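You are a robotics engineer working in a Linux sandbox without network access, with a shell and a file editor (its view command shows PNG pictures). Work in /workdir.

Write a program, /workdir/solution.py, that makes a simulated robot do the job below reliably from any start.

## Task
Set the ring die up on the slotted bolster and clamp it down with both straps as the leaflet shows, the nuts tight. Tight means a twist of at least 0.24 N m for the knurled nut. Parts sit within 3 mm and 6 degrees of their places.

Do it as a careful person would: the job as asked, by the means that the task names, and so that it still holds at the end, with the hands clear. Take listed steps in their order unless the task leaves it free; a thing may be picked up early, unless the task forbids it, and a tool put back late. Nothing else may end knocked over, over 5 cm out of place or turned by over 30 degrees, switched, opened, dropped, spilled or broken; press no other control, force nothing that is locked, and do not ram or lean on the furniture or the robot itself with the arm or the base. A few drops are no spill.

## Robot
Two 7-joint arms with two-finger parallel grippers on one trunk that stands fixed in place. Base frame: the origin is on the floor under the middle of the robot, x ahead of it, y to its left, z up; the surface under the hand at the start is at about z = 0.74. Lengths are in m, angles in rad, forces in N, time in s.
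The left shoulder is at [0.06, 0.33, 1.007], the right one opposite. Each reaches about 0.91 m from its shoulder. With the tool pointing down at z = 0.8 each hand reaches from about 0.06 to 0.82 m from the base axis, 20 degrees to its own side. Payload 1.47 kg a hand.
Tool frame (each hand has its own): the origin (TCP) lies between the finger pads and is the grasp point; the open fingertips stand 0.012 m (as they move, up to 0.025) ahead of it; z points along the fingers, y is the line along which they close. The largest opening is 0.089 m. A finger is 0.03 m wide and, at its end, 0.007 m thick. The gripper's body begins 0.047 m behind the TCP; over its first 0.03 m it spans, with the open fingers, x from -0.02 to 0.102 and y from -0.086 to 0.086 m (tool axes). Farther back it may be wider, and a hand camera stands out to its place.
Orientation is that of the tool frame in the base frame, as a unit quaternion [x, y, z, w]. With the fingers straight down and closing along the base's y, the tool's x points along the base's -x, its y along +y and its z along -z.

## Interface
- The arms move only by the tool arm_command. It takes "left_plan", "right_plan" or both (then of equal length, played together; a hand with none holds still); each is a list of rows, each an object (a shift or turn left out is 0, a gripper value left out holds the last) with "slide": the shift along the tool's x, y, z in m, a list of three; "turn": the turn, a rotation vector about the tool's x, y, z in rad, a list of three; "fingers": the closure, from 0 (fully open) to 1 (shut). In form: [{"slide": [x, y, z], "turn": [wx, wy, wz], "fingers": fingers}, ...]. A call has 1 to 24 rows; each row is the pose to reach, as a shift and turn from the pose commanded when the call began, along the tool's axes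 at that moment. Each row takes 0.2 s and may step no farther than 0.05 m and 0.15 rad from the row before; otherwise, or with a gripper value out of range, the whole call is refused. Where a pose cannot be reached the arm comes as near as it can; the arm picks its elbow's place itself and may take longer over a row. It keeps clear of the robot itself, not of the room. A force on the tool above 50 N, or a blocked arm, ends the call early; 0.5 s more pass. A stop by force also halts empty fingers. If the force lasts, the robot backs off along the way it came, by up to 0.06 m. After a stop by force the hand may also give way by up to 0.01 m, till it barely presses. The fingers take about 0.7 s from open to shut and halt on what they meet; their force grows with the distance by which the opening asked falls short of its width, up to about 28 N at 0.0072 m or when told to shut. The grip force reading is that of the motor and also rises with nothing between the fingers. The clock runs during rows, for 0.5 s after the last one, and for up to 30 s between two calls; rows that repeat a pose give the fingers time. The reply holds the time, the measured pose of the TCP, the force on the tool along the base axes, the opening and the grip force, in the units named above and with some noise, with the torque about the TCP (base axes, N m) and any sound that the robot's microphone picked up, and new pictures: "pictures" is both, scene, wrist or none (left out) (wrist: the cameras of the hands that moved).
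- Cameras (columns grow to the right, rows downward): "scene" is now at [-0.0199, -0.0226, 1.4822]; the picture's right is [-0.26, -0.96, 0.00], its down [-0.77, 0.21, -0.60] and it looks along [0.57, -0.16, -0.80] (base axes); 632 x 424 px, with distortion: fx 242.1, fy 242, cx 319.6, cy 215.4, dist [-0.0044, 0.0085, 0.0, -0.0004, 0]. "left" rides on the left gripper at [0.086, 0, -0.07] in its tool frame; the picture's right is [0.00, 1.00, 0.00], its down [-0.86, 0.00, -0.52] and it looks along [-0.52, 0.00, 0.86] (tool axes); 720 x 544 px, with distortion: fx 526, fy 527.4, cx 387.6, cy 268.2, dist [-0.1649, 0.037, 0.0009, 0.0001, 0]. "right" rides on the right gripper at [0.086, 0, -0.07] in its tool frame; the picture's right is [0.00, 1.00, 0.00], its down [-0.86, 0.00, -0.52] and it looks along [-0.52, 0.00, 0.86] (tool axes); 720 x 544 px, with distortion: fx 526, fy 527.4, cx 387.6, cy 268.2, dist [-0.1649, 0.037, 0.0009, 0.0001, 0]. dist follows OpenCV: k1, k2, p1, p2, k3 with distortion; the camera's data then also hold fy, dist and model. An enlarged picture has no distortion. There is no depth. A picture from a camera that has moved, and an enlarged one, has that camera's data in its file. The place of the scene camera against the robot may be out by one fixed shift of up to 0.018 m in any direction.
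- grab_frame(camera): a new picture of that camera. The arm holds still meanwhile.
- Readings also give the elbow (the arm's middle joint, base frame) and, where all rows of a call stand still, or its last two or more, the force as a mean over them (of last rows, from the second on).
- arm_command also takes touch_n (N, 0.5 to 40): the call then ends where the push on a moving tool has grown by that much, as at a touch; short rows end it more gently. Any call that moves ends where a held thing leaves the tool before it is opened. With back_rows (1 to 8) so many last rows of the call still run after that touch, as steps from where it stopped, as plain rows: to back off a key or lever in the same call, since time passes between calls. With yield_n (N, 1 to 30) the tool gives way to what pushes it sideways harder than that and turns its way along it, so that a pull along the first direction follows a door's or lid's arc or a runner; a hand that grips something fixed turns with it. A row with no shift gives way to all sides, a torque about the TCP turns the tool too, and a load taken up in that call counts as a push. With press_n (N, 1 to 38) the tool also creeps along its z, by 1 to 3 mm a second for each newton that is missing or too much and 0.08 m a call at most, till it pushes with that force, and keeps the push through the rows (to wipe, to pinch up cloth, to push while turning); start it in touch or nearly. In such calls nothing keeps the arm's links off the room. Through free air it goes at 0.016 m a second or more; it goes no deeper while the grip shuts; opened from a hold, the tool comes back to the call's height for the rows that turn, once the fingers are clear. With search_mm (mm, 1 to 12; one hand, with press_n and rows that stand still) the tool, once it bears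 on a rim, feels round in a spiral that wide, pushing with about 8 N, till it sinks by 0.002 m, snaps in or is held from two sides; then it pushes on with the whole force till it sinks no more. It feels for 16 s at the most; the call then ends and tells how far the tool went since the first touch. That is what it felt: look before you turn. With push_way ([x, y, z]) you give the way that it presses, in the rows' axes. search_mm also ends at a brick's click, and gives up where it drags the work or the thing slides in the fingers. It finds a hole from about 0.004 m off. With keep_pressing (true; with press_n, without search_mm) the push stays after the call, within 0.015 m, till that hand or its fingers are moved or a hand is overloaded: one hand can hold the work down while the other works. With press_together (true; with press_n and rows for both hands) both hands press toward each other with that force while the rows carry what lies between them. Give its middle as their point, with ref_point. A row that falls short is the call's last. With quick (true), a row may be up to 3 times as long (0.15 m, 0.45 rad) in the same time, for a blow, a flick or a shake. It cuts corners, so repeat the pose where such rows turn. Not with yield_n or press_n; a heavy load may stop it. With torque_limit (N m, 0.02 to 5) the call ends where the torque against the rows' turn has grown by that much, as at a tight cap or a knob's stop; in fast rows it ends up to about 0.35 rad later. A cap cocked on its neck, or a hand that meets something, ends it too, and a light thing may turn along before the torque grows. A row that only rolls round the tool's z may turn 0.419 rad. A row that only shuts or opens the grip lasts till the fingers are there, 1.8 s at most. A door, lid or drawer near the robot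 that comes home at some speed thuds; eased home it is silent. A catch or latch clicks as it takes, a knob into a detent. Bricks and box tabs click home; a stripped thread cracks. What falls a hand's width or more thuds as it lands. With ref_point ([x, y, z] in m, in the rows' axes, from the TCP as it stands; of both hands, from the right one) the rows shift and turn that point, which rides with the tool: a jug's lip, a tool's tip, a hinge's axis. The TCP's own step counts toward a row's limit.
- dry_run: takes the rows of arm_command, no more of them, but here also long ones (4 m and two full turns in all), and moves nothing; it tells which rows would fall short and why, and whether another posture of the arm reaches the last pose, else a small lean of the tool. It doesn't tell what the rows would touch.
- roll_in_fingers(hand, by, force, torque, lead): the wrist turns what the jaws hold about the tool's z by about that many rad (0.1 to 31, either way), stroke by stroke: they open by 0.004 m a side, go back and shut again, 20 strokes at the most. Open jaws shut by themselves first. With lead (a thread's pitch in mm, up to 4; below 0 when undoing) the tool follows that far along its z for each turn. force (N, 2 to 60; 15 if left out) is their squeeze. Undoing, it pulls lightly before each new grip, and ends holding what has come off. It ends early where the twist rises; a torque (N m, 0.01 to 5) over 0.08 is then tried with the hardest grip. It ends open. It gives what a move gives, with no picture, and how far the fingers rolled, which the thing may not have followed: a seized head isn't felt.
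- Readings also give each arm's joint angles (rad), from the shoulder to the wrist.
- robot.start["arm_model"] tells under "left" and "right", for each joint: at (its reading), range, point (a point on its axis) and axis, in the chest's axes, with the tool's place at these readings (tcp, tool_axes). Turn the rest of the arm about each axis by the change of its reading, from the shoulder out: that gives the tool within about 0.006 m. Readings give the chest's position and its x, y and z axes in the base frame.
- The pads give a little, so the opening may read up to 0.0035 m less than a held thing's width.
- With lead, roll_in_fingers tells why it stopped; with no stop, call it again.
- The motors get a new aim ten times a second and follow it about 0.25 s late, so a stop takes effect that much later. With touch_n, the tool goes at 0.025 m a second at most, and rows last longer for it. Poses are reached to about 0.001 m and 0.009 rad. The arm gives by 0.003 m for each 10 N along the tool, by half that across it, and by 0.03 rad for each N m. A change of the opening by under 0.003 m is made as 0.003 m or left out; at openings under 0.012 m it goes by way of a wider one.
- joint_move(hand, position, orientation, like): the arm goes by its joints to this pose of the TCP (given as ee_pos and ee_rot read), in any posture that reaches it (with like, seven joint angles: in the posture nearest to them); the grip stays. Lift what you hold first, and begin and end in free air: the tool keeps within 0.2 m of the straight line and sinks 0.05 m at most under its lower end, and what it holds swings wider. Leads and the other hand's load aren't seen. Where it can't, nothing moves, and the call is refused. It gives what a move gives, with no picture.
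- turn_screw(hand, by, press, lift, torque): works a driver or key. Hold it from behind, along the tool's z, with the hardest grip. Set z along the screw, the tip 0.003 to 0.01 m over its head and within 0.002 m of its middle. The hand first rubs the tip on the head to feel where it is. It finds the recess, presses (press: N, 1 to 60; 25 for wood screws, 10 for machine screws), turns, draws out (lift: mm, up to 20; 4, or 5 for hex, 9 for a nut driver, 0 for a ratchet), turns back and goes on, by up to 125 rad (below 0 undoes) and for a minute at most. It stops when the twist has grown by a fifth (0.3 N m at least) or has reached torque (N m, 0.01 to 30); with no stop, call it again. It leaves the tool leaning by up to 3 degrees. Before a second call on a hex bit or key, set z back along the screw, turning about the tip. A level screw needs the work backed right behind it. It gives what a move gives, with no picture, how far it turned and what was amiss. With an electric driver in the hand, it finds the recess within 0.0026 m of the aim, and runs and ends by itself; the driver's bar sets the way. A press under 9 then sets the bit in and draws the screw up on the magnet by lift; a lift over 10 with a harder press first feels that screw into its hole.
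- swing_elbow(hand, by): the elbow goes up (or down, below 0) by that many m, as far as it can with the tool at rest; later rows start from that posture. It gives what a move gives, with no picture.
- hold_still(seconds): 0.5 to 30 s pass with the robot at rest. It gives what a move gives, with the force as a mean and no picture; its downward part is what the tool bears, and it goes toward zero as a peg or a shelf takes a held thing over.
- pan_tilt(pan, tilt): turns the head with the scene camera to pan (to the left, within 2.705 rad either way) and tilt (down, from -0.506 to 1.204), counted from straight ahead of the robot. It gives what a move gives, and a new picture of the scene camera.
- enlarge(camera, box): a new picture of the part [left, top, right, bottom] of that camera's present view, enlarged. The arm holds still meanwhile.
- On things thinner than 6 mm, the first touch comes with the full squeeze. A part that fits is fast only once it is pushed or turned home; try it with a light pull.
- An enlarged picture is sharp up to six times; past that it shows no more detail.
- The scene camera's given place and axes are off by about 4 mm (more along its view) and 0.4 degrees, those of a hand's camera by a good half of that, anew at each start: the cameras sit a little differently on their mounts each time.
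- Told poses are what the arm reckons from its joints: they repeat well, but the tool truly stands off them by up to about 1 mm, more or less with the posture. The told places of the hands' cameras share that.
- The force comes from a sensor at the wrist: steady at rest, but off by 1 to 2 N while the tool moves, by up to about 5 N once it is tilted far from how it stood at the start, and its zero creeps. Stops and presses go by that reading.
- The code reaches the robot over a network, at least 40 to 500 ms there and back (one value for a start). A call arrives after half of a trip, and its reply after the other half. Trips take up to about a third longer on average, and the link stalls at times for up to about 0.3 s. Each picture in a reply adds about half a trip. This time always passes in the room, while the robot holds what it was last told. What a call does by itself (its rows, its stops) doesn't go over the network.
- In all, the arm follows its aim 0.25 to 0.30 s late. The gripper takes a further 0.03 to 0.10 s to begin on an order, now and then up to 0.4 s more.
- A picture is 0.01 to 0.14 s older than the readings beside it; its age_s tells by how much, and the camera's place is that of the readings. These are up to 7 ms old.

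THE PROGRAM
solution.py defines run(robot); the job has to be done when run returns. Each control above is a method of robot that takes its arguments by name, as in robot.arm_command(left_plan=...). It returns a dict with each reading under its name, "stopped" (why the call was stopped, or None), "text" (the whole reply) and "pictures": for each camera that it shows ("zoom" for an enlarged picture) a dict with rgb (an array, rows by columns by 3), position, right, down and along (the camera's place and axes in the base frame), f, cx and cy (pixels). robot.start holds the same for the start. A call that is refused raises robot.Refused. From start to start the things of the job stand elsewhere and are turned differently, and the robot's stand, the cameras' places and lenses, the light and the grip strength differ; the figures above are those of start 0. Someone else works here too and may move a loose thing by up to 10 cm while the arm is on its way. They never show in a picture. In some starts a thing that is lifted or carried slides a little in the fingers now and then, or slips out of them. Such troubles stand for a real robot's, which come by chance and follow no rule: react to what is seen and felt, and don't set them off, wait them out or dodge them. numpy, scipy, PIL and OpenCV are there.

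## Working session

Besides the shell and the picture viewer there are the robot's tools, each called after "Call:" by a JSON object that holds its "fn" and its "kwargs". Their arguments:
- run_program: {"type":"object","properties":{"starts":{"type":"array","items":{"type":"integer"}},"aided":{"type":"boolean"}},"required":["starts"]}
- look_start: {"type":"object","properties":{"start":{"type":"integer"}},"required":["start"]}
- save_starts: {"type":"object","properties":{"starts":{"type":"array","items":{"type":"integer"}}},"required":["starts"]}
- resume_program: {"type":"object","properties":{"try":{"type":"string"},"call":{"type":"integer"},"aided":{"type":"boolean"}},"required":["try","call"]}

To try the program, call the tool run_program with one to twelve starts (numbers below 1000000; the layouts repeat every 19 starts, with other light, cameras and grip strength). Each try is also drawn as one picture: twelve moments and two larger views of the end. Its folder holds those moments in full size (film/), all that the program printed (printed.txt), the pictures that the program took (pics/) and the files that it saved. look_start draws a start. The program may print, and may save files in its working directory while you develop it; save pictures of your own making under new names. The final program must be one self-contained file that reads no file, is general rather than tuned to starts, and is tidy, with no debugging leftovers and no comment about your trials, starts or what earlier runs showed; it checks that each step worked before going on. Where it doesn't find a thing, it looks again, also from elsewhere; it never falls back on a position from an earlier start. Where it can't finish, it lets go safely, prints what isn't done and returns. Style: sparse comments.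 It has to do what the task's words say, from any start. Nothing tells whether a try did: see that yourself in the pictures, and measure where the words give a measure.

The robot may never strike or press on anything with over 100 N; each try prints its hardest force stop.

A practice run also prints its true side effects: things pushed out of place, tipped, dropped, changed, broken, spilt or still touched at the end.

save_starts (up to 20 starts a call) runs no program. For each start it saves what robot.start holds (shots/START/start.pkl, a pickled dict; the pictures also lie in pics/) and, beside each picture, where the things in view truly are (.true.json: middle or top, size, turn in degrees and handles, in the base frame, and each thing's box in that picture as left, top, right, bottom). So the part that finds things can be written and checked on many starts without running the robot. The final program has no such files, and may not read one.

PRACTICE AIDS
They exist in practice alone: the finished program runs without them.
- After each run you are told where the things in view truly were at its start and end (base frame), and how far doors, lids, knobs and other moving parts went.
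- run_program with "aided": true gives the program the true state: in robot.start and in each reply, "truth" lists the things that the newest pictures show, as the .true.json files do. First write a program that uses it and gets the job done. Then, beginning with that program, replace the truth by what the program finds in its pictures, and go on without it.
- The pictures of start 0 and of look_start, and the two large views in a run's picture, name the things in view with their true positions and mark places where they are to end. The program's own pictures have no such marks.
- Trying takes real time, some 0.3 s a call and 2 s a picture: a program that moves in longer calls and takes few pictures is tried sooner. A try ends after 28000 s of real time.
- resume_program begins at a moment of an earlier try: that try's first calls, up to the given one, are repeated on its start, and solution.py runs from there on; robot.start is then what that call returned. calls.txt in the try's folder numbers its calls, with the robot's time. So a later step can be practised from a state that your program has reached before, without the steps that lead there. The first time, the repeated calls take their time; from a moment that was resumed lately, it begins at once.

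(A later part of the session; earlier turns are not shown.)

```bash
cd /workdir && cat src/c_bench.py src/d_arm.py
```

```text
# ---------------------------------------------------------------- what stands on the bench

COUNT = {'bolster': 1, 'bolt': 2, 'holder': 1, 'die': 1, 'heel': 2, 'strap': 2, 'washer': 2, 'nut': 2}
WARM = ('holder', 'heel', 'nut')
LEAFLET_WIDTH, LEAFLET_LENGTH, LEAFLET_LEAN = 420, 327, 0.63
CELL = 3 * MM
GRID = np.stack(np.meshgrid(np.arange(0.12, 1.05, CELL), np.arange(-0.75, 0.55, CELL), indexing='ij'), -1)
TILE = 40
ON_BENCH = (0.05, 0.05, 1.5 * MM, 0, 0, 0.5)


def resting(kind, turn):
    pose = frame(turn=turn)
    return raised(pose, -apply(pose, SHAPES[kind].corners)[:, 2].min())


RESTS = {kind: [np.eye(4)] for kind in COUNT}
for fallen, turn in (('bolt', (0, PI / 2 + 0.095, 0)), ('die', (0, PI / 2, 0)), ('nut', (0, PI / 2, 0)),
                     ('heel', (0, PI / 2, 0)), ('heel', (PI / 2, 0, 0))):
    RESTS[fallen].append(resting(fallen, turn))


class Thing:
    def __init__(self, kind, pose):
        self.kind, self.shape, self.pose = kind, SHAPES[kind], pose
        self.seated = False
        self.score = 0.0
        self.sharpness = 0.0  # pixels a metre in the picture that gave the pose

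    @property
    def body(self):
        return self.shape, self.pose

    @property
    def middle(self):
        return apply(self.pose, (0, 0, HEIGHT[self.kind] / 2))

    @property
    def loose(self):
        return not self.seated and self.kind != 'bolster'

    @property
    def upright(self):
        return self.pose[2, 2] > 0.95


class Colours:
    """A view's pixels sorted into the blue bench top, grey steel, and warm brass and paint."""

    def __init__(self, view, blue):
        image = cv2.GaussianBlur(view.image, (0, 0), 1.0)
        chroma = image[..., 2] - image[..., 0]
        fingers = view.cover_mask([view.fingers], 6)
        if blue is None:
            blue = np.percentile(chroma[~fingers], 80)
        like = abs(chroma - blue) < 0.12
        self.blue = np.median(chroma[like]) if like.mean() > 0.1 else blue
        self.warmth = self.blue - chroma
        self.green = image[..., 1] - (image[..., 0] + image[..., 2]) / 2
        self.light = image.mean(2)
        self.bare = (self.warmth < 0.17) & ~fingers
        self.warm = (self.warmth > 0.62) & ~fingers
        self.grey = ~self.bare & ~self.warm & ~fingers

    def suit(self, kind, mask):
        if kind not in WARM:
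            return self.grey[mask].mean() > 0.4 and self.warm[mask].mean() < 0.4
        warm = mask & self.warm
        glare = self.light[mask] > 5.35
        return (self.warm[mask] | glare).mean() > 0.55 and warm.sum() > 0.05 * mask.sum() and \
            (np.median(self.green[warm]) < 0.11) == (kind == 'heel')


def candidates(view, kind, rest, z, wanted):
    """Poses near the wanted pixels at which the outline of a thing, resting so on level z, lies on edges."""
    shape = SHAPES[kind]
    corners = apply(rest, shape.corners)
    middle = corners.mean(0)
    size = max(np.linalg.norm(np.ptp(corners[:, :2], axis=0)), 0.055)
    zoom = min(1.0, 65 / size / view.scale(view.spot(view.centre, z)))
    pad = 4 * TILE
    windows = sliding_window_view(np.pad(view.directions(zoom), pad), (TILE, TILE))[..., ::2, ::2]
    period = SYMMETRY[kind] if rest[2, 2] > 0.9 else 2 * PI
    yaws = np.arange(0, max(period, 0.01) - 0.001, PI / 30)
    step = TILE / zoom
    for u, v in product(np.arange(0, view.size[0], step), np.arange(0, view.size[1], step)):
        if wanted[max(int(v - step / 4), 0):int(v + 1.25 * step), max(int(u - step / 4), 0):int(u + 1.25 * step)].mean() < 0.03:
            continue
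        centre = np.array([u, v]) + step / 2
        place = view.spot(centre, z + middle[2])
        found = []
        for yaw in yaws:
            pose = level(place, yaw) @ shifted(rest, -middle)
            points, tangents = shape.seen_from(apply(inverse(pose), view.eye))
            keep = slice(None, None, len(points) // 90 + 1)
            pixels, ahead = view.project(apply(pose, [points[keep], points[keep] + MM * tangents[keep]]))
            across = -(unit(ahead - pixels) @ (1, 1j)) ** 2
            at = np.clip(np.round((pixels + 0.5) * zoom - 0.5).astype(int) + pad - TILE // 2,
                         0, np.array(windows.shape[1::-1]) - 1)
            score = (across.conj().astype(np.complex64)[:, None, None] * windows[at[:, 1], at[:, 0]]).real.mean(0)
            found.append((score.max(), np.unravel_index(score.argmax(), score.shape), pose))
        score, (row, column), pose = max(found, key=lambda match: match[0])
        if score > 0.27:
            moved = view.spot(centre + (2 * np.array([column, row]) - TILE // 2) / zoom, place[2])
            yield score, shifted(pose, moved - place)


class Bench:
    def __init__(self):
        self.z = 0.74
        self.things = []
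        self.boards = []  # the leaflet, as a shape and its pose
        self.blue = None
        self.doubtful = []  # matches too weak to be trusted while there is more to look at
        self.lost = []  # where things were last known that are not there any more
        self.ground = np.zeros(GRID.shape[:2], np.int8)  # 1 bare, -1 taken, 0 not seen

    def all(self, kind):
        return [thing for thing in self.things if thing.kind == kind]

    @property
    def bolster(self):
        return self.all('bolster')[0]

    def missing(self):
        return [kind for kind, count in COUNT.items() if len(self.all(kind)) < count]

    def bodies(self, without=None):
        return [thing.body for thing in self.things if thing is not without] + self.boards

    def cloud(self, without=None):
        return np.vstack([np.zeros((0, 3))] + [apply(pose, shape.cloud) for shape, pose in self.bodies(without)])

    def cells(self, height=0.0):
        return np.dstack([GRID, np.full(self.ground.shape, self.z + height)])

    def ground_at(self, points):
        index = np.round((points[..., :2] - GRID[0, 0]) / CELL).astype(int)
        return self.ground[tuple(np.moveaxis(np.clip(index, 0, np.array(self.ground.shape) - 1), -1, 0))]

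    def clutter(self):
        """Whatever else is not bare bench top, taken to be as high as a small carton."""
        return self.cells(0.02)[cv2.erode((self.ground < 0).astype(np.uint8), np.ones((2, 2))) > 0]

    def judge(self, view, colours, kind, pose, hidden):
        """Fit a thing to the picture and score it by its edges, colour and surroundings."""
        shifts, reach = ((-0.01, 0, 0.01), 6 * MM) if kind == 'bolster' else ((0,), 3 * MM)
        fits = [fit(view, SHAPES[kind], pose @ frame((x, 0, 0)), ON_BENCH, reach, self.bodies()) for x in shifts]
        seen, support, share = max(fits, key=lambda result: result[1])
        thing = Thing(kind, seen)
        if support < 0.33 or share < 0.6:
            return thing
        scale = view.scale(thing.middle)
        inner, near, far = (view.cover_mask([thing.body], round(grow * scale)) for grow in (0, 3 * MM, 7 * MM))
        around = far & ~near & ~hidden
        inner &= ~hidden
        if inner.any() and around.any() and colours.suit(kind, inner):
            thing.score = support * np.sqrt(share) * min(1, colours.bare[around].mean() / 0.9) ** 2
        thing.pose, thing.sharpness = sighted(view, seen, kind, pose[2, 3]), scale
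        return thing

    def detect(self, view, colours, kinds, rests=None):
        hidden = view.cover_mask([view.fingers] + self.bodies(), 4)
        nearby = cv2.dilate(colours.bare.astype(np.uint8), np.ones((31, 31))) > 0
        found = []
        for kind in kinds:
            wanted = (colours.warm if kind in WARM else colours.grey) & ~hidden & nearby
            for rest in rests[kind] if rests else [np.eye(4)]:
                tried = []
                for score, pose in sorted(candidates(view, kind, rest, self.z, wanted), key=lambda c: -c[0]):
                    if len(tried) < 8 and all(apart(pose, other) > 0.008 for other in tried):
                        tried.append(pose)
                        found.append(self.judge(view, colours, kind, pose, hidden))
                        found[-1].raw = score  #dev
        return found

    def adopt(self, found, least=0.5):
        for thing in sorted(found, key=lambda thing: -thing.score):
            if 0.35 < thing.score <= least:
                self.doubtful.append(thing)
            elif thing.score > least and thing.kind in self.missing():
                cloud = np.vstack([apply(thing.pose, thing.shape.cloud), apply(thing.pose, thing.shape.blocks[0][0].mean(0))])
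                if all(depth(other.body, cloud) < 3 * MM for other in self.things):
                    self.things.append(thing)
                    log('found', thing.kind, thing.pose[:3, 3] * 1e3, thing.pose[2, 2], thing.score) if self.lost else 0  #dev

    def forget(self, thing):
        log('lost', thing.kind, thing.pose[:3, 3] * 1e3)  #dev
        self.things.remove(thing)
        self.lost.append(thing)
        self.doubtful = []

    def take_in(self, views):
        """Make out the bench from scratch, from pictures that overlap."""
        self.blue = np.median([Colours(view, None).blue for view in views])
        colours = [Colours(view, self.blue) for view in views]
        self.things = []
        for kinds in (['bolster'], [kind for kind in COUNT if kind != 'bolster']):
            self.adopt([thing for pair in zip(views, colours) for thing in self.detect(*pair, kinds)])
        for pair in zip(views, colours):
            self.chart(*pair)
        if self.all('bolster'):
            self.find_leaflet()
            for pair in zip(views, colours):
                self.chart(*pair)

    def review(self, view, held=None, wanted=None):
        """Bring what is known up to date with a new picture."""
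        colours = Colours(view, self.blue)
        for thing in [thing for thing in self.things if thing.loose and thing is not held]:
            covers = self.bodies(thing)
            if thing is not wanted and view.shows(apply(thing.pose, thing.shape.corners), covers).mean() < 0.7:
                continue
            seen, support, _ = fit(view, thing.shape, thing.pose, ON_BENCH, 4 * MM, covers)
            seen, scale = sighted(view, seen, thing.kind, thing.pose[2, 3]), view.scale(thing.middle)
            inner = view.cover_mask([thing.body], 0) & ~view.cover_mask([view.fingers] + covers)
            gone = inner.any() and colours.bare[inner].mean() > 0.4
            log('see', thing.kind, (seen - thing.pose)[:3, 3] * 1e3, support) if thing is wanted else 0  #dev
            if support < 0.42 and (gone or thing is wanted):
                self.forget(thing)
            elif support > 0.42 and (thing is wanted or scale > thing.sharpness):
                thing.pose, thing.sharpness = seen, scale
        self.adopt(self.detect(view, colours, self.missing(), RESTS))
        self.chart(view, colours)

    def chart(self, view, colours):
        pixels = view.project(self.cells())
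        seen = view.inside(pixels) & (apply(inverse(view.pose), self.cells())[..., 2] > 0.05)
        grow = round(2.5 * MM * view.scale(view.spot(view.centre, self.z)))
        hidden = view.cover_mask([view.fingers] + self.bodies(), grow + 2)
        u, v = np.round(pixels[seen]).astype(int).T
        self.ground[seen] = np.where(colours.bare[v, u], 1, np.where(hidden[v, u], self.ground[seen].clip(0), -1))
        for thing in self.things:
            corners = apply(thing.pose, thing.shape.corners)
            if corners[:, 2].min() < self.z + 3 * MM:
                hull = cv2.convexHull(np.round((corners[:, 1::-1] - GRID[0, 0, ::-1]) / CELL).astype(np.int32))
                cv2.fillConvexPoly(self.ground, hull, 1)

    def find_leaflet(self):
        """It leans back from a long straight foot, at which the bare top ends."""
        backed = np.all([np.roll(self.ground, -k, 0) < (k > 3) for k in range(1, 16)], 0)
        foot = GRID[(self.ground > 0) & backed & (abs(GRID[..., 1] - self.bolster.pose[1, 3]) < 0.42)]
        best = np.zeros((0, 3)), None
        for point, yaw in product(foot[::6], -PI / 2 + np.arange(-0.4, 0.4, 0.015)):
            line = level((*point, self.z), yaw)
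            local = apply(inverse(line), np.c_[foot, np.full(len(foot), self.z)])
            local = local[(abs(local[:, 1]) < CELL) & (abs(local[:, 0]) < LEAFLET_WIDTH * MM)]
            if len(local) > len(best[0]):
                best = local, line
        local, line = best
        if len(local) * CELL > 0.1:
            along = np.median(local[:, 0]) + np.arange(-100, 101) * 4 * MM
            bare = self.ground_at(apply(line, np.c_[along, np.full(201, 0.012), np.zeros(201)])) > 0
            low = along[:100][bare[:100]].max(initial=along[0])
            high = along[100:][bare[100:]].min(initial=along[-1])
            low, high = max(low, high - LEAFLET_WIDTH * MM) if bare[100:].any() else low, \
                min(high, low + LEAFLET_WIDTH * MM) if bare[:100].any() else high
            low, high = min(low, local[:, 0].min()), max(high, local[:, 0].max())
            board = Shape(8.0).block(oblong((high - low) / MM + 20, 2), 0, LEAFLET_LENGTH)
            self.boards = [(board, line @ frame(((low + high) / 2, 0, 0), (-LEAFLET_LEAN, 0, 0)))]


def sighted(view, pose, kind, z):
    """The pose slid along the line of sight to the height z."""
    ray = apply(pose, (0, 0, 0.7 * HEIGHT[kind] if kind != 'bolt' else 0.02)) - view.eye
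    return shifted(pose, ray * (z - pose[2, 3]) / ray[2])


def depth(body, points):
    """How deep the points reach into a body."""
    shape, pose = body
    points = apply(inverse(pose), points)
    return max((offsets - points @ normals.T).min(1).max() for _, normals, offsets in shape.blocks)


# ---------------------------------------------------------------- arms

OPEN = 0.089


class Trouble(Exception):
    """A step that did not work."""


def hand_pose(position, heading, lean=0.0):
    """Fingers down with the camera toward heading; a lean swings the fingertips to the camera's side."""
    return level(position, heading) @ frame(turn=(PI, 0, 0)) @ frame(turn=(0, lean, 0))


def hand_boxes(gap, load=None):
    """The hand as boxes that reach up from an end: middle x, y, half sizes x, y and the end's z (tool axes)."""
    inner, tip = gap / MM / 2, tip_depth(gap) / MM
    knuckle = 51 + 0.84 * inner
    boxes = [(0, 0, 37, 52, -47), (60, 0, 43, 20, -60), (-40, 0, 16, 20, -80), (0, 0, 50, 50, -100)]
    for outer, half, end in ((inner + 7, 15.5, tip), (inner + 13.5, 15.5, tip - 9),
                             ((inner + 13.5 + knuckle) / 2, 10, tip - 40), (knuckle, 10, tip - 50)):
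        boxes += [(0, sign * (outer + inner) / 2, half, (outer - inner) / 2, end) for sign in (1, -1)]
    boxes = np.array(boxes) * MM
    if load is not None:
        low, high = load.min(0), load.max(0)
        boxes = np.vstack([boxes, [*(low + high)[:2] / 2, *(high - low)[:2] / 2, high[2]]])
    return boxes


def distances(pose, boxes, cloud):
    """For each point and box: how far the point lies beside the box, and how far beyond its end."""
    near = cloud[np.linalg.norm(cloud[:, :2] - pose[:2, 3], axis=1) < 0.15]
    q = apply(inverse(pose), near)[:, None]
    beside = np.maximum(abs(q[..., 0] - boxes[:, 0]) - boxes[:, 2], abs(q[..., 1] - boxes[:, 1]) - boxes[:, 3])
    return beside, q[..., 2] - boxes[:, 4]


def clearance(pose, boxes, cloud):
    return np.maximum(*distances(pose, boxes, cloud)).min(initial=1.0)


def lift_needed(pose, boxes, cloud, margin):
    beside, beyond = distances(pose, boxes, cloud)
    return (margin - beyond[beside < margin]).max(initial=0.0)


class Arm:
    def __init__(self, robot, hand):
        self.robot, self.hand = robot, hand
        self.side = 1 if hand == 'right' else -1
        self.shoulder = np.array([0.06, -0.33 * self.side, 1.007])
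        self.mount = np.eye(4)
        self.thing = self.hold = None  # what the fingers hold, and its pose in the tool frame
        self.width = 0.0
        self.note(robot.start)
        self.aim = self.tool  # the pose last commanded, from which rows count

    def note(self, reply):
        self.reply = reply
        self.tool = frame(self.reading('ee_pos'), Rotation.from_quat(self.reading('ee_rot')).as_rotvec())
        self.gap = self.reading('finger_gap')
        return not reply['stopped']

    def reading(self, name):
        return self.reply[f'{self.hand}_{name}']

    def boxes(self, gap=None):
        load = None if self.thing is None else apply(self.hold, self.thing.shape.corners)
        return hand_boxes(max(self.gap, gap or 0), load)

    def bearing(self, position):
        return np.arctan2(position[1] - self.shoulder[1], position[0] - self.shoulder[0])

    def wrist(self, pose):
        return wrap(self.bearing(pose[:3, 3]) - yaw_of(pose))

    def spare(self, pose):
        """How much farther the arm could stretch."""
        along = pose[:3, 2]
        wrist = pose[:3, 3] - 0.247 * along - self.shoulder
        wrist -= 0.076 * unit(np.cross(np.cross(along, wrist), along))
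        return 0.638 - np.linalg.norm(wrist)

    def reaches(self, pose):
        return self.spare(pose) > 0 and abs(self.wrist(pose)) < 2.6

    def within(self, pose):
        """The pose, drawn toward the shoulder as far as need be."""
        while self.spare(pose) < 0:
            pose = shifted(pose, 2 * MM * unit((self.shoulder - pose[:3, 3]) * (1, 1, 0)))
        return pose

    def route(self, start, goal, step=0.045):
        """Poses along the straight line, turning the way round that the wrist allows."""
        ends = [np.r_[T[:3, 3], self.wrist(T), turn_of(inverse(hand_pose(T[:3, 3], yaw_of(T))) @ T)]
                for T in (start, goal)]
        change = ends[1] - ends[0]
        count = max(1, np.ceil(np.linalg.norm(change[:3]) / step))
        while True:
            states = ends[0] + np.outer(np.arange(count + 1) / count, change)
            poses = [hand_pose(s[:3], self.bearing(s) - s[3]) @ frame(turn=s[4:]) for s in states]
            if max(np.linalg.norm(turn_of(inverse(a) @ b)) for a, b in zip(poses, poses[1:])) < 3 * step:
                return poses[1:]
            count = np.ceil(1.2 * count)

    def play(self, poses, gap=None, **options):
        """Run through the poses; False where the move was stopped."""
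        for k in range(0, len(poses), 22):
            steps = [inverse(self.aim) @ pose for pose in poses[k:k + 22]]
            rows, last = [], np.zeros(3)
            for step in steps:
                turn = turn_of(step)
                last = turn - 2 * PI * unit(turn) * (np.linalg.norm(turn - last) > PI)
                rows.append({'slide': step[:3, 3].tolist(), 'turn': last.tolist()})
            if gap is not None:
                rows[0]['fingers'] = float(np.clip(1 - gap / OPEN, 0, 1))
            arrived = self.note(self.robot.arm_command(**{self.hand + '_plan': rows}, **options))
            self.aim = self.aim @ frame(rows[-1]['slide'], rows[-1]['turn'])
            if not arrived or np.linalg.norm((self.tool - self.aim)[:3, 3]) > 0.012:
                self.aim = self.tool
                return False
        return True

    def go(self, *goals, gap=None):
        """Through free air from one goal to the next."""
        poses = [self.aim]
        for goal in goals:
            poses += self.route(poses[-1], goal) + [goal]
        if not self.play(poses[1:], gap):
            raise Trouble(f'the {self.hand} arm {self.reply["stopped"] or "fell short"}')
        error = inverse(self.aim) @ self.tool
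        shift, turn = error[:3, 3], turn_of(error)
        share = 1 if np.linalg.norm(shift) > 1.6 * MM or np.linalg.norm(turn) > 0.012 else 0.3
        self.aim = self.aim @ frame(share * shift, share * turn)

    def feel(self, goal, force, speed, first=()):
        """Move (by way of the first poses) toward the goal till the push has grown by force; True at a touch."""
        start = [self.aim, *first][-1]
        way, turn = goal[:3, 3] - start[:3, 3], turn_of(inverse(start) @ goal)
        count = int(max(np.linalg.norm(way) / (0.2 * speed), np.linalg.norm(turn) / 0.05)) + 1
        poses = [shifted(start, way * t) @ frame(turn=turn * t) for t in np.arange(1, count + 1) / count]
        return not self.play([*first, *poses], touch_n=force)

    def roll(self, start, by, step, gap, **options):
        """Set the fingers, then roll round the tool's z from that pose."""
        angles = np.linspace(0, by, int(abs(by) / step) + 2)
        return self.play([start @ level((0, 0, 0), angle) for angle in [*angles, by]], gap, **options)

    def grip(self, gap):
        self.play([self.aim], gap)

    def holds(self):
        return self.thing is not None and self.reading('finger_force') > 5 and self.gap > self.width - 6 * MM

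    def jump(self, pose):
        like = [self.side * self.bearing(pose[:3, 3]), 0, 0, 1.7, 0, 1.4, self.side * self.wrist(pose)]
        arrived = self.note(self.robot.joint_move(
            hand=self.hand, position=pose[:3, 3].tolist(),
            orientation=Rotation.from_matrix(pose[:3, :3]).as_quat().tolist(), like=[float(a) for a in like]))
        self.aim = pose if arrived else self.tool

    def look(self):
        self.play([self.aim], pictures='wrist')
        return View(self.reply['pictures'][self.hand], self.tool, self.gap, self.mount)
```

```bash
cd /workdir && sed -n 1,420p src/e_job.py
```

```text
# ---------------------------------------------------------------- the job

# in mm: the width across the fingers (and the other way round), the fingertips' height over the foot,
# and the height over its seat at which a thing meets the rim of its place
WIDTH = {'bolt': 10, 'holder': 56, 'die': 30, 'heel': 36, 'strap': 30, 'washer': 26, 'nut': 34}
CROSSWISE = {'holder': 84, 'heel': 24, 'strap': 84}
TIPS = {'bolt': 45, 'holder': 4, 'die': 20, 'heel': 7, 'strap': 2.5, 'washer': 1.7, 'nut': 4}
ENTRY = {'bolt': 20, 'holder': 12, 'die': 18, 'heel': 3, 'strap': 34, 'washer': 22, 'nut': 14}
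SHORT = {'bolt': 1.5, 'holder': 2, 'die': 1.5, 'heel': 1.5, 'strap': 3, 'washer': 3.5, 'nut': 10.5}
# what goes where on the bolster, in the leaflet's order: kind, x and the foot's height (mm)
STEPS = [('bolt', SLOT, FLOOR), ('bolt', -SLOT, FLOOR), ('holder', 0, TOP), ('die', 0, TOP),
         ('heel', POCKET, TOP - 3), ('heel', -POCKET, TOP - 3), ('strap', SLOT, 46), ('strap', -SLOT, 46),
         ('washer', SLOT, 58), ('washer', -SLOT, 58), ('nut', SLOT, 66), ('nut', -SLOT, 66)]
PITCH, BOLT_PLAY, TORQUE, SWING = 1.5 * MM, 0.7 * MM, 0.37, 2.4
LEANS = [(0, 0, 0)] + [sign * np.array(turn) for turn in ((0, 0.2, 0), (0, 0.35, 0), (0.12, 0, 0)) for sign in (1, -1)]
HIGH = 1.07
PARKED = {'left': hand_pose((0.25, 0.5, HIGH), -PI / 2), 'right': hand_pose((0.42, -0.42, HIGH), PI / 2)}
STATIONS = [hand_pose((0.52, y, HIGH), side * PI / 2) for y, side in ((-0.42, 1), (-0.12, 1), (-0.02, -1), (-0.25, -1))]
MORE_STATIONS = [hand_pose((x, y, 1.04), heading) for x, y, heading in (
    (0.42, -0.4, -PI / 2), (0.55, -0.45, 0), (0.55, -0.2, 0), (0.5, 0.0, 0), (0.42, 0.12, PI / 2), (0.38, -0.15, PI / 2))]

Grasp = namedtuple('Grasp', 'merit room pose width gap')


class Job:
    def __init__(self, robot):
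        self.right, self.left = Arm(robot, 'right'), Arm(robot, 'left')
        self.bench = Bench()
        self.gauged = set()

    # ------------------------------------------------------------ moving and looking

    def travel(self, arm, goal, gap=None):
        """Up, across and down to the goal, clear of all that stands on the bench."""
        bench = self.bench
        cloud, boxes = np.vstack([bench.cloud(arm.thing), bench.clutter()[::3]]), arm.boxes(gap)
        floor = min(arm.aim[2, 3], goal[2, 3])
        path = [raised(pose, floor - pose[2, 3]) for pose in [arm.aim] + arm.route(arm.aim, goal, 0.012)]
        height = floor + max(lift_needed(pose, boxes, cloud, 12 * MM) for pose in path)
        if 'bolt' in bench.missing():
            height = max(height, bench.z + HEIGHT['bolt'] + boxes[:, 4].max() + 12 * MM)
        height = max(height, min(arm.aim[2, 3] + 0.03, goal[2, 3]))
        goal = raised(goal, lift_needed(goal, boxes, cloud, 10 * MM))
        ends = [raised(pose, max(height - pose[2, 3], 0)) for pose in (arm.aim, goal)]
        arm.go(*(arm.within(pose) for pose in (*ends, goal)), gap=gap)

    def sight(self, arm, pose, rise, back):
        """A pose over the given one from which the camera sees its spot almost straight on."""
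        above = pose @ frame((0, 0, -rise))
        aside = above @ frame((-back, 0, 0))
        return aside if arm.reaches(aside) else above

    def look(self, arm, wanted=None):
        view = arm.look()
        if arm.thing is not None:
            arm.thing.pose = arm.tool @ arm.hold
        self.bench.review(view, arm.thing, wanted)
        return view

    def survey(self):
        bench, arm, views = self.bench, self.right, []
        self.left.jump(PARKED['left'])
        for pose in STATIONS + MORE_STATIONS:
            arm.go(pose) if views else arm.jump(pose)
            views.append(arm.look())
            if len(views) >= len(STATIONS):
                bench.take_in(views)
                if bench.all('bolster'):
                    return views
        raise Trouble('the bolster was not found')

    def find(self, kind):
        """Look round till all things of a kind are known: first where one was lost, then all over the bench."""
        bench, arm = self.bench, self.right
        places = [thing.middle[:2] for thing in bench.lost if thing.kind == kind][-1:]
        near = [hand_pose((*place, bench.z + rise), heading) @ frame((rise / 4, 0, 0)) for place in places
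                for rise, turn in ((0.2, 0), (0.22, PI), (0.24, PI / 2), (0.24, -PI / 2))
                for heading in [yaw_of(arm.aim) + turn]]
        for pose in near + STATIONS + MORE_STATIONS:
            if kind not in bench.missing():
                return
            if arm.reaches(arm.within(pose)):
                self.travel(arm, pose, OPEN)
                self.look(arm)
        bench.adopt(bench.doubtful, 0.35)

    def gauge(self, views):
        """Find the camera's seat on the right hand by sight, and the bolster's height by touch."""
        arm, bench, bolster = self.right, self.bench, self.bench.bolster
        views = [view for view in views if view.shows(apply(bolster.pose, bolster.shape.corners)).mean() > 0.5]
        for turn in (0, PI, PI / 2, -PI / 2):
            pose = hand_pose(apply(bolster.pose, (0, 0, 0.14)), yaw_of(bolster.pose) + turn) @ frame((-0.02, 0, 0))
            if arm.reaches(pose) and sum(view.eye[2] < 1.05 for view in views) < 2:
                self.travel(arm, pose)
                views.append(arm.look())
        _, bolster.pose, support = calibrate(views, bolster.pose, 0.01, 0.01)
        if support < 0.5:
            raise Trouble('the bolster was not made out')
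        gap = 0.02
        spot = hand_pose(apply(bolster.pose, (0, -0.035, TOP * MM + tip_depth(gap))), yaw_of(arm.aim))
        self.travel(arm, raised(spot, 0.03), gap)
        arm.go(raised(spot, 8 * MM))
        if not arm.feel(raised(spot, -7 * MM), 3, 0.004):
            raise Trouble('the bolster was not felt')
        bench.z = arm.tool[2, 3] - tip_depth(arm.gap) - TOP * MM
        arm.go(raised(spot, 0.03))
        for thing in bench.things:
            thing.pose[2, 3] = bench.z
        arm.mount, bolster.pose, support = calibrate(views, bolster.pose, 0.01, 0.2 * MM)
        log('cal', bolster.pose[:3, 3] * 1e3, support, arm.mount[:3, 3] * 1e3, turn_of(arm.mount) * 1e3)  #dev

    def gauge_left(self):
        arm, bolster = self.left, self.bench.bolster
        place = bolster.pose[:3, 3] + (0, 0, 0.17)
        pose = hand_pose(place - 0.08 * unit(place - arm.shoulder) * (1, 1, 0), PI / 2)
        while not arm.reaches(pose):
            pose = shifted(pose, (-0.005, 0.01, 0))
        self.travel(arm, pose)
        mount, _, support = calibrate([arm.look()], bolster.pose, 0.3 * MM, 0.3 * MM)
        log('cal left', support, mount[:3, 3] * 1e3, turn_of(mount) * 1e3)  #dev
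        if support > 0.4:
            arm.mount = mount
        self.gauged.add(arm.hand)

    # ------------------------------------------------------------ taking things

    def grasp(self, arm, thing, any_way=False, without=None):
        """The best way to take a thing: as its step needs it or, for moving it about, in any way."""
        kind, bench = thing.kind, self.bench
        cloud = np.vstack([apply(pose, shape.cloud) for shape, pose in bench.bodies(thing)
                           if without is None or pose is not without.pose])
        cloud, clutter = (points[np.linalg.norm(points[:, :2] - thing.middle[:2], axis=1) < 0.2]
                          for points in (cloud, bench.clutter()))
        period = SYMMETRY[kind] or PI / 12
        if any_way:
            period = PI / 2 if kind in CROSSWISE else PI / 12
        offsets = (0, 0.02, -0.02) if any_way and CROSSWISE.get(kind, 0) > 60 else (0,)
        best = Grasp(-1, -1, None, 0, 0)
        for turn, offset, lean in product(np.arange(0, 2 * PI - 0.01, period), offsets, LEANS[:7 if any_way else 1]):
            crosswise = kind in CROSSWISE and abs(np.sin(turn)) > 0.5
            width = (CROSSWISE if crosswise else WIDTH)[kind] * MM
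            dip = 0.015 * abs(lean[1]) + (width / 2 + 0.012) * abs(lean[0])
            tips = (offset + 0.007 * np.sign(lean[1]), 0, -max(TIPS[kind] * MM, 1.7 * MM + dip))
            pose = hand_pose(thing.pose[:3, 3], yaw_of(thing.pose) + turn) @ frame(tips, lean)
            pose = pose @ frame((0, 0, -tip_depth(width)))
            if (crosswise and offset) or not (arm.reaches(pose) and arm.reaches(raised(pose, 0.07))):
                continue
            cost = 0.3 * MM * abs(arm.wrist(pose) - arm.wrist(arm.aim)) + 0.04 * abs(offset)
            cost += 6 * MM * (abs(lean[1]) + 4 * abs(lean[0]))
            for gap in np.minimum(width + np.array([12, 8, 5]) * MM, OPEN):
                boxes, slack = hand_boxes(gap), (gap - width) / 2
                room = clearance(pose, boxes, cloud)
                merit = min(room, slack) + 0.1 * min(room, 0.01) - cost
                merit += 0.5 * min(max(clearance(pose, boxes, clutter), -3 * MM) - slack, 0)
                if merit > best.merit:
                    best = Grasp(merit, min(room, slack), pose, width, gap)
        return best

    def pick(self, arm, thing, any_way=False):
        grasp = self.grasp(arm, thing, any_way)
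        for _ in range(3):
            self.travel(arm, self.sight(arm, grasp.pose, 0.07, 0.035), grasp.gap)
            self.look(arm, thing)
            if thing not in self.bench.things:
                raise Trouble(f'the {thing.kind} is not where it was')
            last, grasp = grasp, self.grasp(arm, thing, any_way)
            if grasp.room < 0:
                raise Trouble(f'no room for the fingers at the {thing.kind}')
            if np.linalg.norm(turn_of(inverse(last.pose) @ grasp.pose)) < 0.3 and apart(last.pose, grasp.pose) < 0.02:
                break
        above = grasp.pose @ frame((0, 0, -0.065))
        arm.go(above, gap=grasp.gap)
        if arm.feel(grasp.pose, 6, 0.02) and np.linalg.norm((arm.tool - grasp.pose)[:3, 3]) > 2 * MM:
            raise Trouble(f'the fingers met something at the {thing.kind}')
        arm.grip(0)
        if not -5 * MM < arm.gap - grasp.width < 2 * MM:
            raise Trouble(f'the {thing.kind} is not between the fingers')
        hold = inverse(arm.tool) @ thing.pose
        if thing.kind in CROSSWISE:
            hold = hold @ level((0, 0, 0), wrap(yaw_of(arm.tool) - yaw_of(thing.pose), PI / 2))
        hold[1, 3] -= (inverse(arm.tool) @ np.append(thing.pose[:3, 3] + (0, 0, TIPS[thing.kind] * MM), 1))[1]
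        seen, support = self.in_hand(arm, arm.look(), thing, hold)
        log('hold', thing.kind, 'room', grasp.room * 1e3, 'gap', arm.gap * 1e3, arm.reading('finger_force'), hold[:3, 3] * 1e3, 'seen', (seen - hold)[:3, 3] * 1e3, turn_of(seen @ inverse(hold)) * 1e3, support)  #dev
        if support < 0.4 or np.linalg.norm((seen - hold)[:3, 3]) > 2.5 * MM:
            raise Trouble(f'the {thing.kind} is not held as planned')
        if thing.kind == 'bolt':
            hold[:3, :3] = seen[:3, :3]
        arm.thing, arm.hold, arm.seen, arm.width = thing, hold, seen, arm.gap

    def in_hand(self, arm, view, thing, hold):
        spread = (3 * MM, 0.5 * MM, 0, 0, 0, 0.1 if thing.kind == 'bolt' else 0.002)
        seen, support, _ = fit(view, thing.shape, arm.tool @ hold, spread, 2 * MM, axes=arm.tool)
        return inverse(arm.tool) @ seen, support

    def release(self, arm):
        thing = arm.thing
        thing.pose, thing.sharpness = arm.tool @ arm.hold, 0.0
        arm.play([arm.tool], min(arm.gap + 0.01, OPEN))
        arm.thing = None
        arm.go(arm.aim @ frame((0, 0, -0.07)))
        return thing

    def free_spot(self, arm):
        """The tool pose that stands the held thing on bare bench, with room round it for the right hand."""
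        bench, thing = self.bench, arm.thing
        free = (bench.ground > 0).astype(np.uint8)
        index = np.round((bench.cloud(thing)[:, :2] - GRID[0, 0]) / CELL).astype(int)
        free[tuple(np.clip(index, 0, np.array(free.shape) - 1).T)] = 0
        room = cv2.distanceTransform(free, cv2.DIST_L2, 5) * CELL
        need = np.linalg.norm(thing.shape.corners[:, :2], axis=1).max() + 0.035
        merit = 10 * np.minimum(room, need) - np.linalg.norm(GRID - arm.tool[:2, 3], axis=2)
        for hand in (arm, self.right):
            reach = np.linalg.norm(GRID - hand.shoulder[:2], axis=2)
            merit[(reach > 0.66) | (reach < 0.25)] = -1
        place = GRID[np.unravel_index(merit.argmax(), merit.shape)]
        hold = inverse(arm.hold)
        poses = [level((*place, bench.z), yaw) @ hold for yaw in np.arange(24) * PI / 12]
        cloud = bench.cloud(thing)
        return min(poses, key=lambda pose: abs(arm.wrist(pose) - arm.wrist(arm.aim)) + 10 * (not arm.reaches(pose))
                   + 5 * (clearance(pose, arm.boxes(arm.gap + 0.01), cloud) < 8 * MM))

    def put_down(self, arm):
        for _ in range(3):
            goal = self.free_spot(arm)
            self.travel(arm, self.sight(arm, goal, 0.07, 0.035))
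            self.look(arm)
            if clearance(goal, arm.boxes(arm.gap + 0.01), self.bench.cloud(arm.thing)) > 5 * MM:
                break
        self.travel(arm, raised(goal, 0.04))
        arm.feel(raised(goal, -8 * MM), 4, 0.01)
        log('put down', (arm.tool - goal)[:3, 3] * 1e3)  #dev
        thing = self.release(arm)
        thing.pose = level((*thing.pose[:2, 3], self.bench.z), yaw_of(thing.pose))
        self.look(arm, thing)

    def relay(self, thing):
        """Move a thing to a free spot with whichever hand takes it best; False where neither can."""
        ways = [(self.grasp(arm, thing, True), arm) for arm in (self.right, self.left)]
        grasp, arm = max(ways, key=lambda way: way[0].merit - 1.5 * MM * (way[1] is self.left))
        log('relay', thing.kind, arm.hand, grasp.room * 1e3)  #dev
        if grasp.room < 1 * MM:
            return False
        if arm is self.left:
            self.travel(self.right, PARKED['right'])
            if arm.hand not in self.gauged:
                self.gauge_left()
        self.pick(arm, thing, True)
        self.put_down(arm)
        if arm is self.left:
            self.travel(arm, PARKED['left'])
        return True

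    def fetch(self, kind):
        """Take a loose thing of that kind in the right hand, moving it or its neighbours first where need be."""
        bench, arm = self.bench, self.right
        for _ in range(4):
            for missing in bench.missing():
                if missing in (kind, 'bolt'):
                    self.find(missing)
            things = [thing for thing in bench.all(kind) if thing.loose]
            if not things:
                raise Trouble(f'no {kind} was found')
            grasp, thing = max(((self.grasp(arm, thing), thing) for thing in things), key=lambda way: way[0].merit)
            if not thing.upright:
                raise Fatal(f'the {kind} has fallen over')
            if grasp.room > 2 * MM:
                return self.pick(arm, thing)
            neighbours = [other for other in bench.things if other.loose and other is not thing
                          and apart(other.pose, thing.pose) < 0.12]
            neighbours.sort(key=lambda other: -max(self.grasp(hand, thing, True, other).merit
                                                   for hand in (arm, self.left)))
            if not any(self.relay(other) for other in [thing] + neighbours):
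                break
        raise Trouble(f'the {kind} cannot be taken')

    # ------------------------------------------------------------ setting things in

    def goal(self, arm, seat):
        """The tool pose that puts the held thing on that seat, with the least turn of the wrist."""
        period = SYMMETRY[arm.thing.kind]
        turns = np.arange(0, 2 * PI - 0.01, period) if period else yaw_of(arm.hold) + np.arange(4) * PI / 2
        poses = [seat @ level((0, 0, 0), turn) @ inverse(arm.hold) for turn in turns]
        boards = np.vstack([np.zeros((0, 3))] + [apply(pose, shape.cloud) for shape, pose in self.bench.boards])
        return min(poses, key=lambda pose: abs(arm.wrist(pose) - arm.wrist(arm.aim)) + 10 * (not arm.reaches(pose))
                   + 3 * (abs(arm.wrist(pose)) > 2.3) + 5 * (clearance(pose, arm.boxes(), boards) < 0.02))

    def locate(self, view, kind, local):
        """The seat's pose as this picture has it: on the bolster, or on the part that guides the thing."""
        bench, bolster = self.bench, self.bench.bolster
        spread = (2 * MM, 2 * MM, 0.3 * MM, 0, 0, 0.005)
        seen, support, _ = fit(view, bolster.shape, bolster.pose, spread, 2 * MM, bench.bodies(bolster))
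        if support < 0.5:
            raise Trouble('the bolster is not where it was')
        bolster.pose = sighted(view, seen, 'bolster', bench.z)
        seat = bolster.pose @ local
        guides = bench.all('holder') if kind == 'die' else bench.all('bolt') if kind in ON_BOLT else []
        for guide in [guide for guide in guides if apart(guide.pose, seat) < 0.01]:
            seen, support, _ = fit(view, guide.shape, guide.pose, spread, 2 * MM, bench.bodies(guide))
            seen = sighted(view, seen, guide.kind, guide.pose[2, 3])
            log(' guide', apply(inverse(bolster.pose), seen[:3, 3]) * 1e3, support)  #dev
            if support > 0.45 and apart(seen, seat) < 2.5 * MM:
                guide.pose[:2, 3] = seat[:2, 3] = seen[:2, 3]
        return seat

    def insert(self, arm, local):
        thing = arm.thing
        kind, entry = thing.kind, ENTRY[thing.kind] * MM
        rise = max(entry + 0.03, 0.095 - local[2, 3])
        self.travel(arm, self.sight(arm, self.goal(arm, self.bench.bolster.pose @ local), rise, 0.045))
        view = self.look(arm)
        seen, support = self.in_hand(arm, view, thing, arm.seen)
        log(' carry', (seen - arm.seen)[:3, 3] * 1e3, turn_of(seen @ inverse(arm.seen)) * 1e3, support, arm.gap * 1e3)  #dev
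        if not arm.holds() or support < 0.4 or np.linalg.norm((seen - arm.seen)[:3, 3]) > 1.2 * MM:
            raise Trouble(f'the {kind} has moved in the fingers')
        self.seat = self.locate(view, kind, local)
        goal = self.goal(arm, self.seat)
        arm.go(raised(goal, arm.aim[2, 3] - goal[2, 3]), raised(goal, entry + 5 * MM))
        self.lower(arm, goal, entry, SHORT[kind] * MM)

    def lower(self, arm, goal, entry, allowed):
        """Down to the goal; where the thing lands on the rim, try the likeliest spot that is still untried."""
        spots = np.mgrid[-24:25, -24:25].reshape(2, -1).T * 0.1 * MM
        odds = np.exp(-0.5 * (np.linalg.norm(spots, axis=1) / (0.8 * MM)) ** 2)
        aim, lag, first = goal, np.zeros(2), []
        for _ in range(16):
            arm.feel(raised(aim, -3 * MM), 4.5, 0.008, first)
            if (arm.tool - goal)[2, 3] < entry - 5 * MM and (arm.tool - goal)[2, 3] > allowed:
                log(' rub', (arm.tool - goal)[:3, 3] * 1e3, arm.reading('force'))  #dev
                arm.feel(raised(aim, -3 * MM), 9, 0.008)
            *tried, rest = (arm.tool - goal)[:3, 3]
            log(' down', (arm.tool - goal)[:3, 3] * 1e3, (inverse(goal) @ arm.tool)[:2, 3] * 1e3, (aim - goal)[:2, 3] * 1e3, arm.reading('force'), arm.gap * 1e3)  #dev
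            if rest < allowed and arm.holds():
                return
            if not arm.holds() or (rest < entry - 5 * MM):
                break
            odds *= 1 - 0.9 * np.exp(-(np.linalg.norm(spots - tried, axis=1) / (0.45 * MM)) ** 4)
            lag += 0.5 * ((arm.tool - aim)[:2, 3] - lag)
            aim = shifted(goal, (*spots[odds.argmax()] - lag, 0))
            first = [raised(arm.aim, 3 * MM)] + [raised(aim, rest + up * MM) for up in (4, 4, 2.5, 1, 0, -1, -2, -3)]
        raise Trouble(f'the {arm.thing.kind} did not go in')

    def slide(self, arm, seat):
        """Draw the held bolt along its slot to the end."""
        along = seat[:3, 1]
        for _ in range(4):
            rest = (seat - arm.tool @ arm.hold)[:3, 3] @ along
            if rest < 0.8 * MM:
                break
            arm.go(shifted(raised(arm.tool, 0.4 * MM), -MM * along))
            arm.feel(shifted(arm.aim, (rest + 4 * MM) * along), 6, 0.015)
            log(' slid', (inverse(seat) @ arm.tool @ arm.hold)[:3, 3] * 1e3, arm.reading('force'))  #dev

    def tighten(self, arm, seat):
        """Run the nut down its thread, stroke by stroke round the bolt's axis, till it is tight."""
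        top = shifted(arm.tool, (*(seat - arm.tool @ arm.hold)[:2, 3], 0))[:3, 3]
        needed = 2 * PI * ((arm.tool @ arm.hold - seat)[2, 3] + BOLT_PLAY) / PITCH
        gap, turned, slowly = arm.width + 0.012, 0.0, False
        # Gripped along the slot, the nut draws the bolt back to the slot's end.
        along_slot = wrap(arm.bearing(top) - yaw_of(seat) + SWING - PI / 2, PI) + PI / 2 - SWING

        def pose(wrist):
            return hand_pose(top - (0, 0, PITCH * min(turned, needed) / (2 * PI)), arm.bearing(top) - wrist)

        while turned < needed + 4 * PI:
            start = arm.wrist(arm.tool)
            slowly |= turned > needed - 3.2
            if turned:
                arm.grip(gap)
                fresh = along_slot if slowly else -SWING
                arm.roll(pose(start), fresh - start, 0.4, gap)
                start = fresh
                arm.grip(0)
            else:
                turned = 0.01
            if not arm.holds():
                break
            zero = arm.reading('moment')[2]
            if slowly:
                free = arm.roll(pose(start), SWING - start, 0.12, 0, torque_limit=TORQUE)
            else:
                free = arm.roll(raised(pose(start), -0.7 * MM), min(SWING - start, needed - 3 - turned), 0.4, 0,
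                                torque_limit=TORQUE / 2)
            turned += arm.wrist(arm.tool) - start
            twist = zero - arm.reading('moment')[2]
            log(' stroke', turned, needed, slowly, free, twist, arm.reading('force'), arm.gap * 1e3)  #dev
            if slowly and (twist > 0.29 or not free):
                arm.roll(arm.aim, 0.2, 0.02, 0, torque_limit=TORQUE)
                log(' again', zero - arm.reading('moment')[2], arm.reply['stopped'])  #dev
                return turned > needed - 2.5 * PI
            slowly |= not free
        return False

    def sits(self, view, thing, seat):
        """Whether the picture shows the thing on its seat."""
        period = SYMMETRY[thing.kind]
        spread = (3 * MM, 3 * MM, 0, 0, 0, 0.1 if period else 0)
        seen, support, _ = fit(view, thing.shape, seat, spread, 3 * MM, self.bench.bodies(thing))
        askew = abs(wrap(yaw_of(seen) - yaw_of(seat)))
        log(' sits', thing.kind, (inverse(seat) @ seen)[:2, 3] * 1e3, np.degrees(askew), support)  #dev
        if support < 0.4 or apart(seen, seat) > 2.3 * MM or askew > np.radians(4.5):
            return False
        thing.pose = seen
        return True

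    def set_up(self, kind, x, z):
        arm, bolster = self.right, self.bench.bolster
        local = frame(np.array([x, LINE, z]) * MM)
        self.fetch(kind)
        self.insert(arm, shifted(local, (0, (MOUTH - 1 - LINE) * MM, 0)) if kind == 'bolt' else local)
        if kind == 'bolt':
            self.slide(arm, bolster.pose @ local)
        tight = kind != 'nut' or self.tighten(arm, self.seat)
        thing = self.release(arm)
        thing.seated = True
        if not (self.sits(self.look(arm), thing, bolster.pose @ local) and tight):
            raise Fatal(f'the {kind} does not sit right')

    def recover(self):
```

```bash
cd /workdir && sed -n '421,$p' src/e_job.py; cat src/z_dev.py; cat devlib.py pp.py
```

```text
        """Get both hands empty and clear after a step that went wrong."""
        for arm in (self.left, self.right):
            if arm.holds():
                arm.feel(raised(arm.aim, 0.045), 20, 0.025)
                self.put_down(arm)
            elif arm.tool[2, 3] < self.bench.z + 0.2:
                if arm.thing is not None:
                    arm.thing.pose = arm.tool @ arm.hold
                    self.bench.forget(arm.thing)
                    arm.thing = None
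                arm.grip(min(arm.gap + 0.012, OPEN) if arm.gap > 3 * MM else 0.03)
                arm.go(arm.aim @ frame((0, 0, -0.07)))
                self.look(arm)
            if arm is self.left and apart(arm.tool, PARKED['left']) > 0.02:
                self.travel(arm, PARKED['left'])

    def persist(self, step, *details):
        for attempt in range(10):
            try:
                if attempt:
                    self.recover()
                return step(*details)
            except Trouble as trouble:
                log('TROUBLE', trouble)  #dev
                last = trouble
        raise last

    def work(self):
        self.gauge(self.survey())
        self.finish(0)

    def finish(self, first):
        for index, step in list(enumerate(STEPS))[first:]:
            checkpoint(self, index)  #dev
            self.persist(self.set_up, *step)
        self.travel(self.right, PARKED['right'])
        log('DONE')  #dev


ON_BOLT = ('strap', 'washer', 'nut')


class Fatal(Exception):
    pass


def run(robot):
    try:
        Job(robot).work()
    except (Trouble, Fatal) as trouble:
        print('Not done:', trouble)


import pickle, io, sys, time as _time, traceback as _tb
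np.set_printoptions(suppress=True, linewidth=200)
_calls = [0, 0]
_log = []
_RESUME = None
def log(*items):
    out = ' '.join(str(np.round(np.asarray(i, float), 1)) if isinstance(i, (np.ndarray, list)) else '%.2f' % i if isinstance(i, (float, np.floating)) else str(i) for i in items)
    _log.append(f'{_calls[0]} p{_calls[1]} {out}')
    try:
        open('log.txt', 'w').write('\n'.join(_log) + '\n')
    except OSError:
        pass
    if out.startswith(('DONE',)):
        print(_log[-1][:110])
_trace = []
class _Robot:
    def __init__(self, robot):
        self._r, self.start, self.Refused = robot, robot.start, robot.Refused
    def __getattr__(self, name):
        f = getattr(self._r, name)
        def g(*a, **k):
            _calls[0] += 1
            r = f(*a, **k)
            _calls[1] += len(r.get('pictures') or {})
            h = k.get('hand') or ('left' if 'left_plan' in k else 'right')
            if h + '_ee_pos' in r:
                opts = {n: v for n, v in k.items() if not n.endswith('plan') and n not in ('position', 'orientation', 'like', 'hand')}
                _trace.append(f"{_calls[0]} p{_calls[1]} t={r['time']:.0f} {name} {h} {opts} pos={np.round(np.array(r[h + '_ee_pos']) * 1e3, 1)} rot={np.round(r[h + '_ee_rot'], 3)} F={r[h + '_force']} M={r[h + '_moment']} gap={r[h + '_finger_gap'] * 1e3:.1f} grip={r[h + '_finger_force']} {r['stopped'] or ''} {[(n, r[n]) for n in r if 'sound' in n or 'heard' in n]}")
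                open('trace.txt', 'w').write('\n'.join(_trace) + '\n')
            return r
        return g
class _P(pickle.Pickler):
    def persistent_id(self, o):
        if isinstance(o, _Robot): return ('robot',)
        if isinstance(o, type) and globals().get(o.__name__) is o and o.__module__ == __name__: return ('class', o.__name__)
        if isinstance(o, Shape):
            for k, s in SHAPES.items():
                if s is o: return ('shape', k)
        if isinstance(o, dict) and 'pictures' in o and 'text' in o: return ('reply',)
def _load(path, robot):
    class U(pickle.Unpickler):
        def persistent_load(self, pid):
            return robot if pid[0] == 'robot' else robot.start if pid[0] == 'reply' else globals()[pid[1]] if pid[0] == 'class' else SHAPES[pid[1]]
    return U(open(path, 'rb')).load()
def checkpoint(job, tag):
    import gzip
    b = io.BytesIO(); _P(b).dump((job, tag, list(_calls)))
    open(f'state_{_calls[0]}.pkl', 'wb').write(b.getvalue())
_run = run
def run(robot):
    t = _time.time()
    r = _Robot(robot)
    try:
        if _RESUME:
            job, tag, calls = _load(_RESUME, r)
            _calls[:] = calls
            _experiment(job, tag) if '_experiment' in globals() else job.finish(tag)
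        else:
            _run(r)
    except Exception:
        log('CRASH', _tb.format_exc())
        print(_tb.format_exc()[-400:])
    log('real time', _time.time() - t, 'cpu', _time.process_time())
import glob, json, os, sys, re
import numpy as np, cv2
def source():
    return ''.join(open(f).read() for f in sorted(glob.glob('/workdir/src/*.py')))
exec(compile(source(),'sol','exec'))
NAMES={'die holder':'holder','ring die':'die','tee bolt':'bolt','heel block':'heel','clamp strap':'strap','thick washer':'washer','knurled nut':'nut','slotted bolster':'bolster'}
def loadpic(path):
    d=json.load(open(path[:-4]+'.json'))
    d['rgb']=cv2.cvtColor(cv2.imread(path),cv2.COLOR_BGR2RGB)
    return d
a_=np.arcsin(0.5173)
CAM=np.eye(4); CAM[:3,:3]=np.array([[0,1,0],[-np.cos(a_),0,-np.sin(a_)],[-np.sin(a_),0,np.cos(a_)]]).T; CAM[:3,3]=(0.0858,0,-0.0707)
def loadview(path,gap=0.089,mount=np.eye(4)):
    d=loadpic(path)
    T=frame(d['position']); T[:3,:3]=np.array([d['right'],d['down'],d['along']]).T
    v=View(d,T@inverse(CAM),gap,mount); v.rgb=d['rgb']; return v
def rundir(s):
    return [d for d in sorted(glob.glob(f'/workdir/runs/00[567]_start{s}'))][0]
def survey(s):
    d=rundir(s)
    views=[loadview(f) for f in sorted(glob.glob(d+'/pics/*_right.png'))[1:]]
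    truth=json.load(open(d+'/truth.json'))
    parts=[]
    for t in truth:
        if t['name'] in NAMES:
            parts.append((NAMES[t['name']],level((*t['centre'][:2],0.74),np.radians(t['yaw']))))
    return views,parts,truth
def draw(im,view,shape,pose,col=(0,255,0),k=1,covers=()):
    P,_=shape.seen_from(apply(inverse(pose),view.eye)); W=apply(pose,P)
    for u in view.project(W[view.shows(W,covers)]):
        cv2.circle(im,tuple(((u+0.5)*k*8-4).astype(int)),6,col,-1,cv2.LINE_AA,3)
    return im
class _Fake: start=None
def state(run, call=None):
    fs=sorted(glob.glob(f'/workdir/runs/{run}/state_*.pkl'),key=lambda f:int(re.findall(r'(\d+)\.pkl',f)[0]))
    if call is not None: fs=[f for f in fs if int(re.findall(r'(\d+)\.pkl',f)[0])<=call]
    return _load(fs[-1],_Fake)[0]
def picfiles(run):
    return [f for f in sorted(glob.glob(f'/workdir/runs/{run}/pics/*.png'), key=lambda f: int(os.path.basename(f).split('_')[0])) if not os.path.basename(f).startswith('000')]
def traceline(run,p):
    for l in open(f'/workdir/runs/{run}/trace.txt'):
        if l.split()[1]==f'p{p}': return l
def runview(run,p,job=None,path=None):
    l=traceline(run,p)
    job=job or state(run,int(l.split()[0]))
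    g=lambda k:np.array(re.findall(k+r'=\[([^\]]*)\]',l)[0].split(),float)
    path=path or picfiles(run)[p-1]
    arm=job.left if path.endswith('left.png') else job.right
    gap=float(re.findall(r'gap=([\d.]+)',l)[0])*MM
    v=loadview(path,gap,arm.mount); v.tool[:3,3]=g('pos')*MM
    return v
"""pp.py RUN out cols scale [crop x0,y0,x1,y1] p1 p2 ... : montage of the p-th pictures of a run"""
import sys, glob, os
from PIL import Image, ImageDraw
run, out, cols, scale = sys.argv[1], sys.argv[2], int(sys.argv[3]), float(sys.argv[4])
rest = sys.argv[5:]
crop = None
if ',' in rest[0]: crop = tuple(map(int, rest[0].split(','))); rest = rest[1:]
files = [f for f in sorted(glob.glob(f'runs/{run}/pics/*.png'), key=lambda f: int(os.path.basename(f).split('_')[0])) if not os.path.basename(f).startswith('000')]
ims = []
for p in rest:
    im = Image.open(files[int(p) - 1 if int(p) > 0 else int(p)]).convert('RGB')
    if crop: im = im.crop(crop)
    im = im.resize((int(im.width * scale), int(im.height * scale)), Image.LANCZOS)
    ImageDraw.Draw(im).text((4, 4), f'p{p}', fill=(255, 0, 0))
    ims.append(im)
w, h = ims[0].size
M = Image.new('RGB', (w * cols, h * ((len(ims) + cols - 1) // cols)))
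for i, im in enumerate(ims): M.paste(im, (i % cols * w, i // cols * h))
M.save(out)
```

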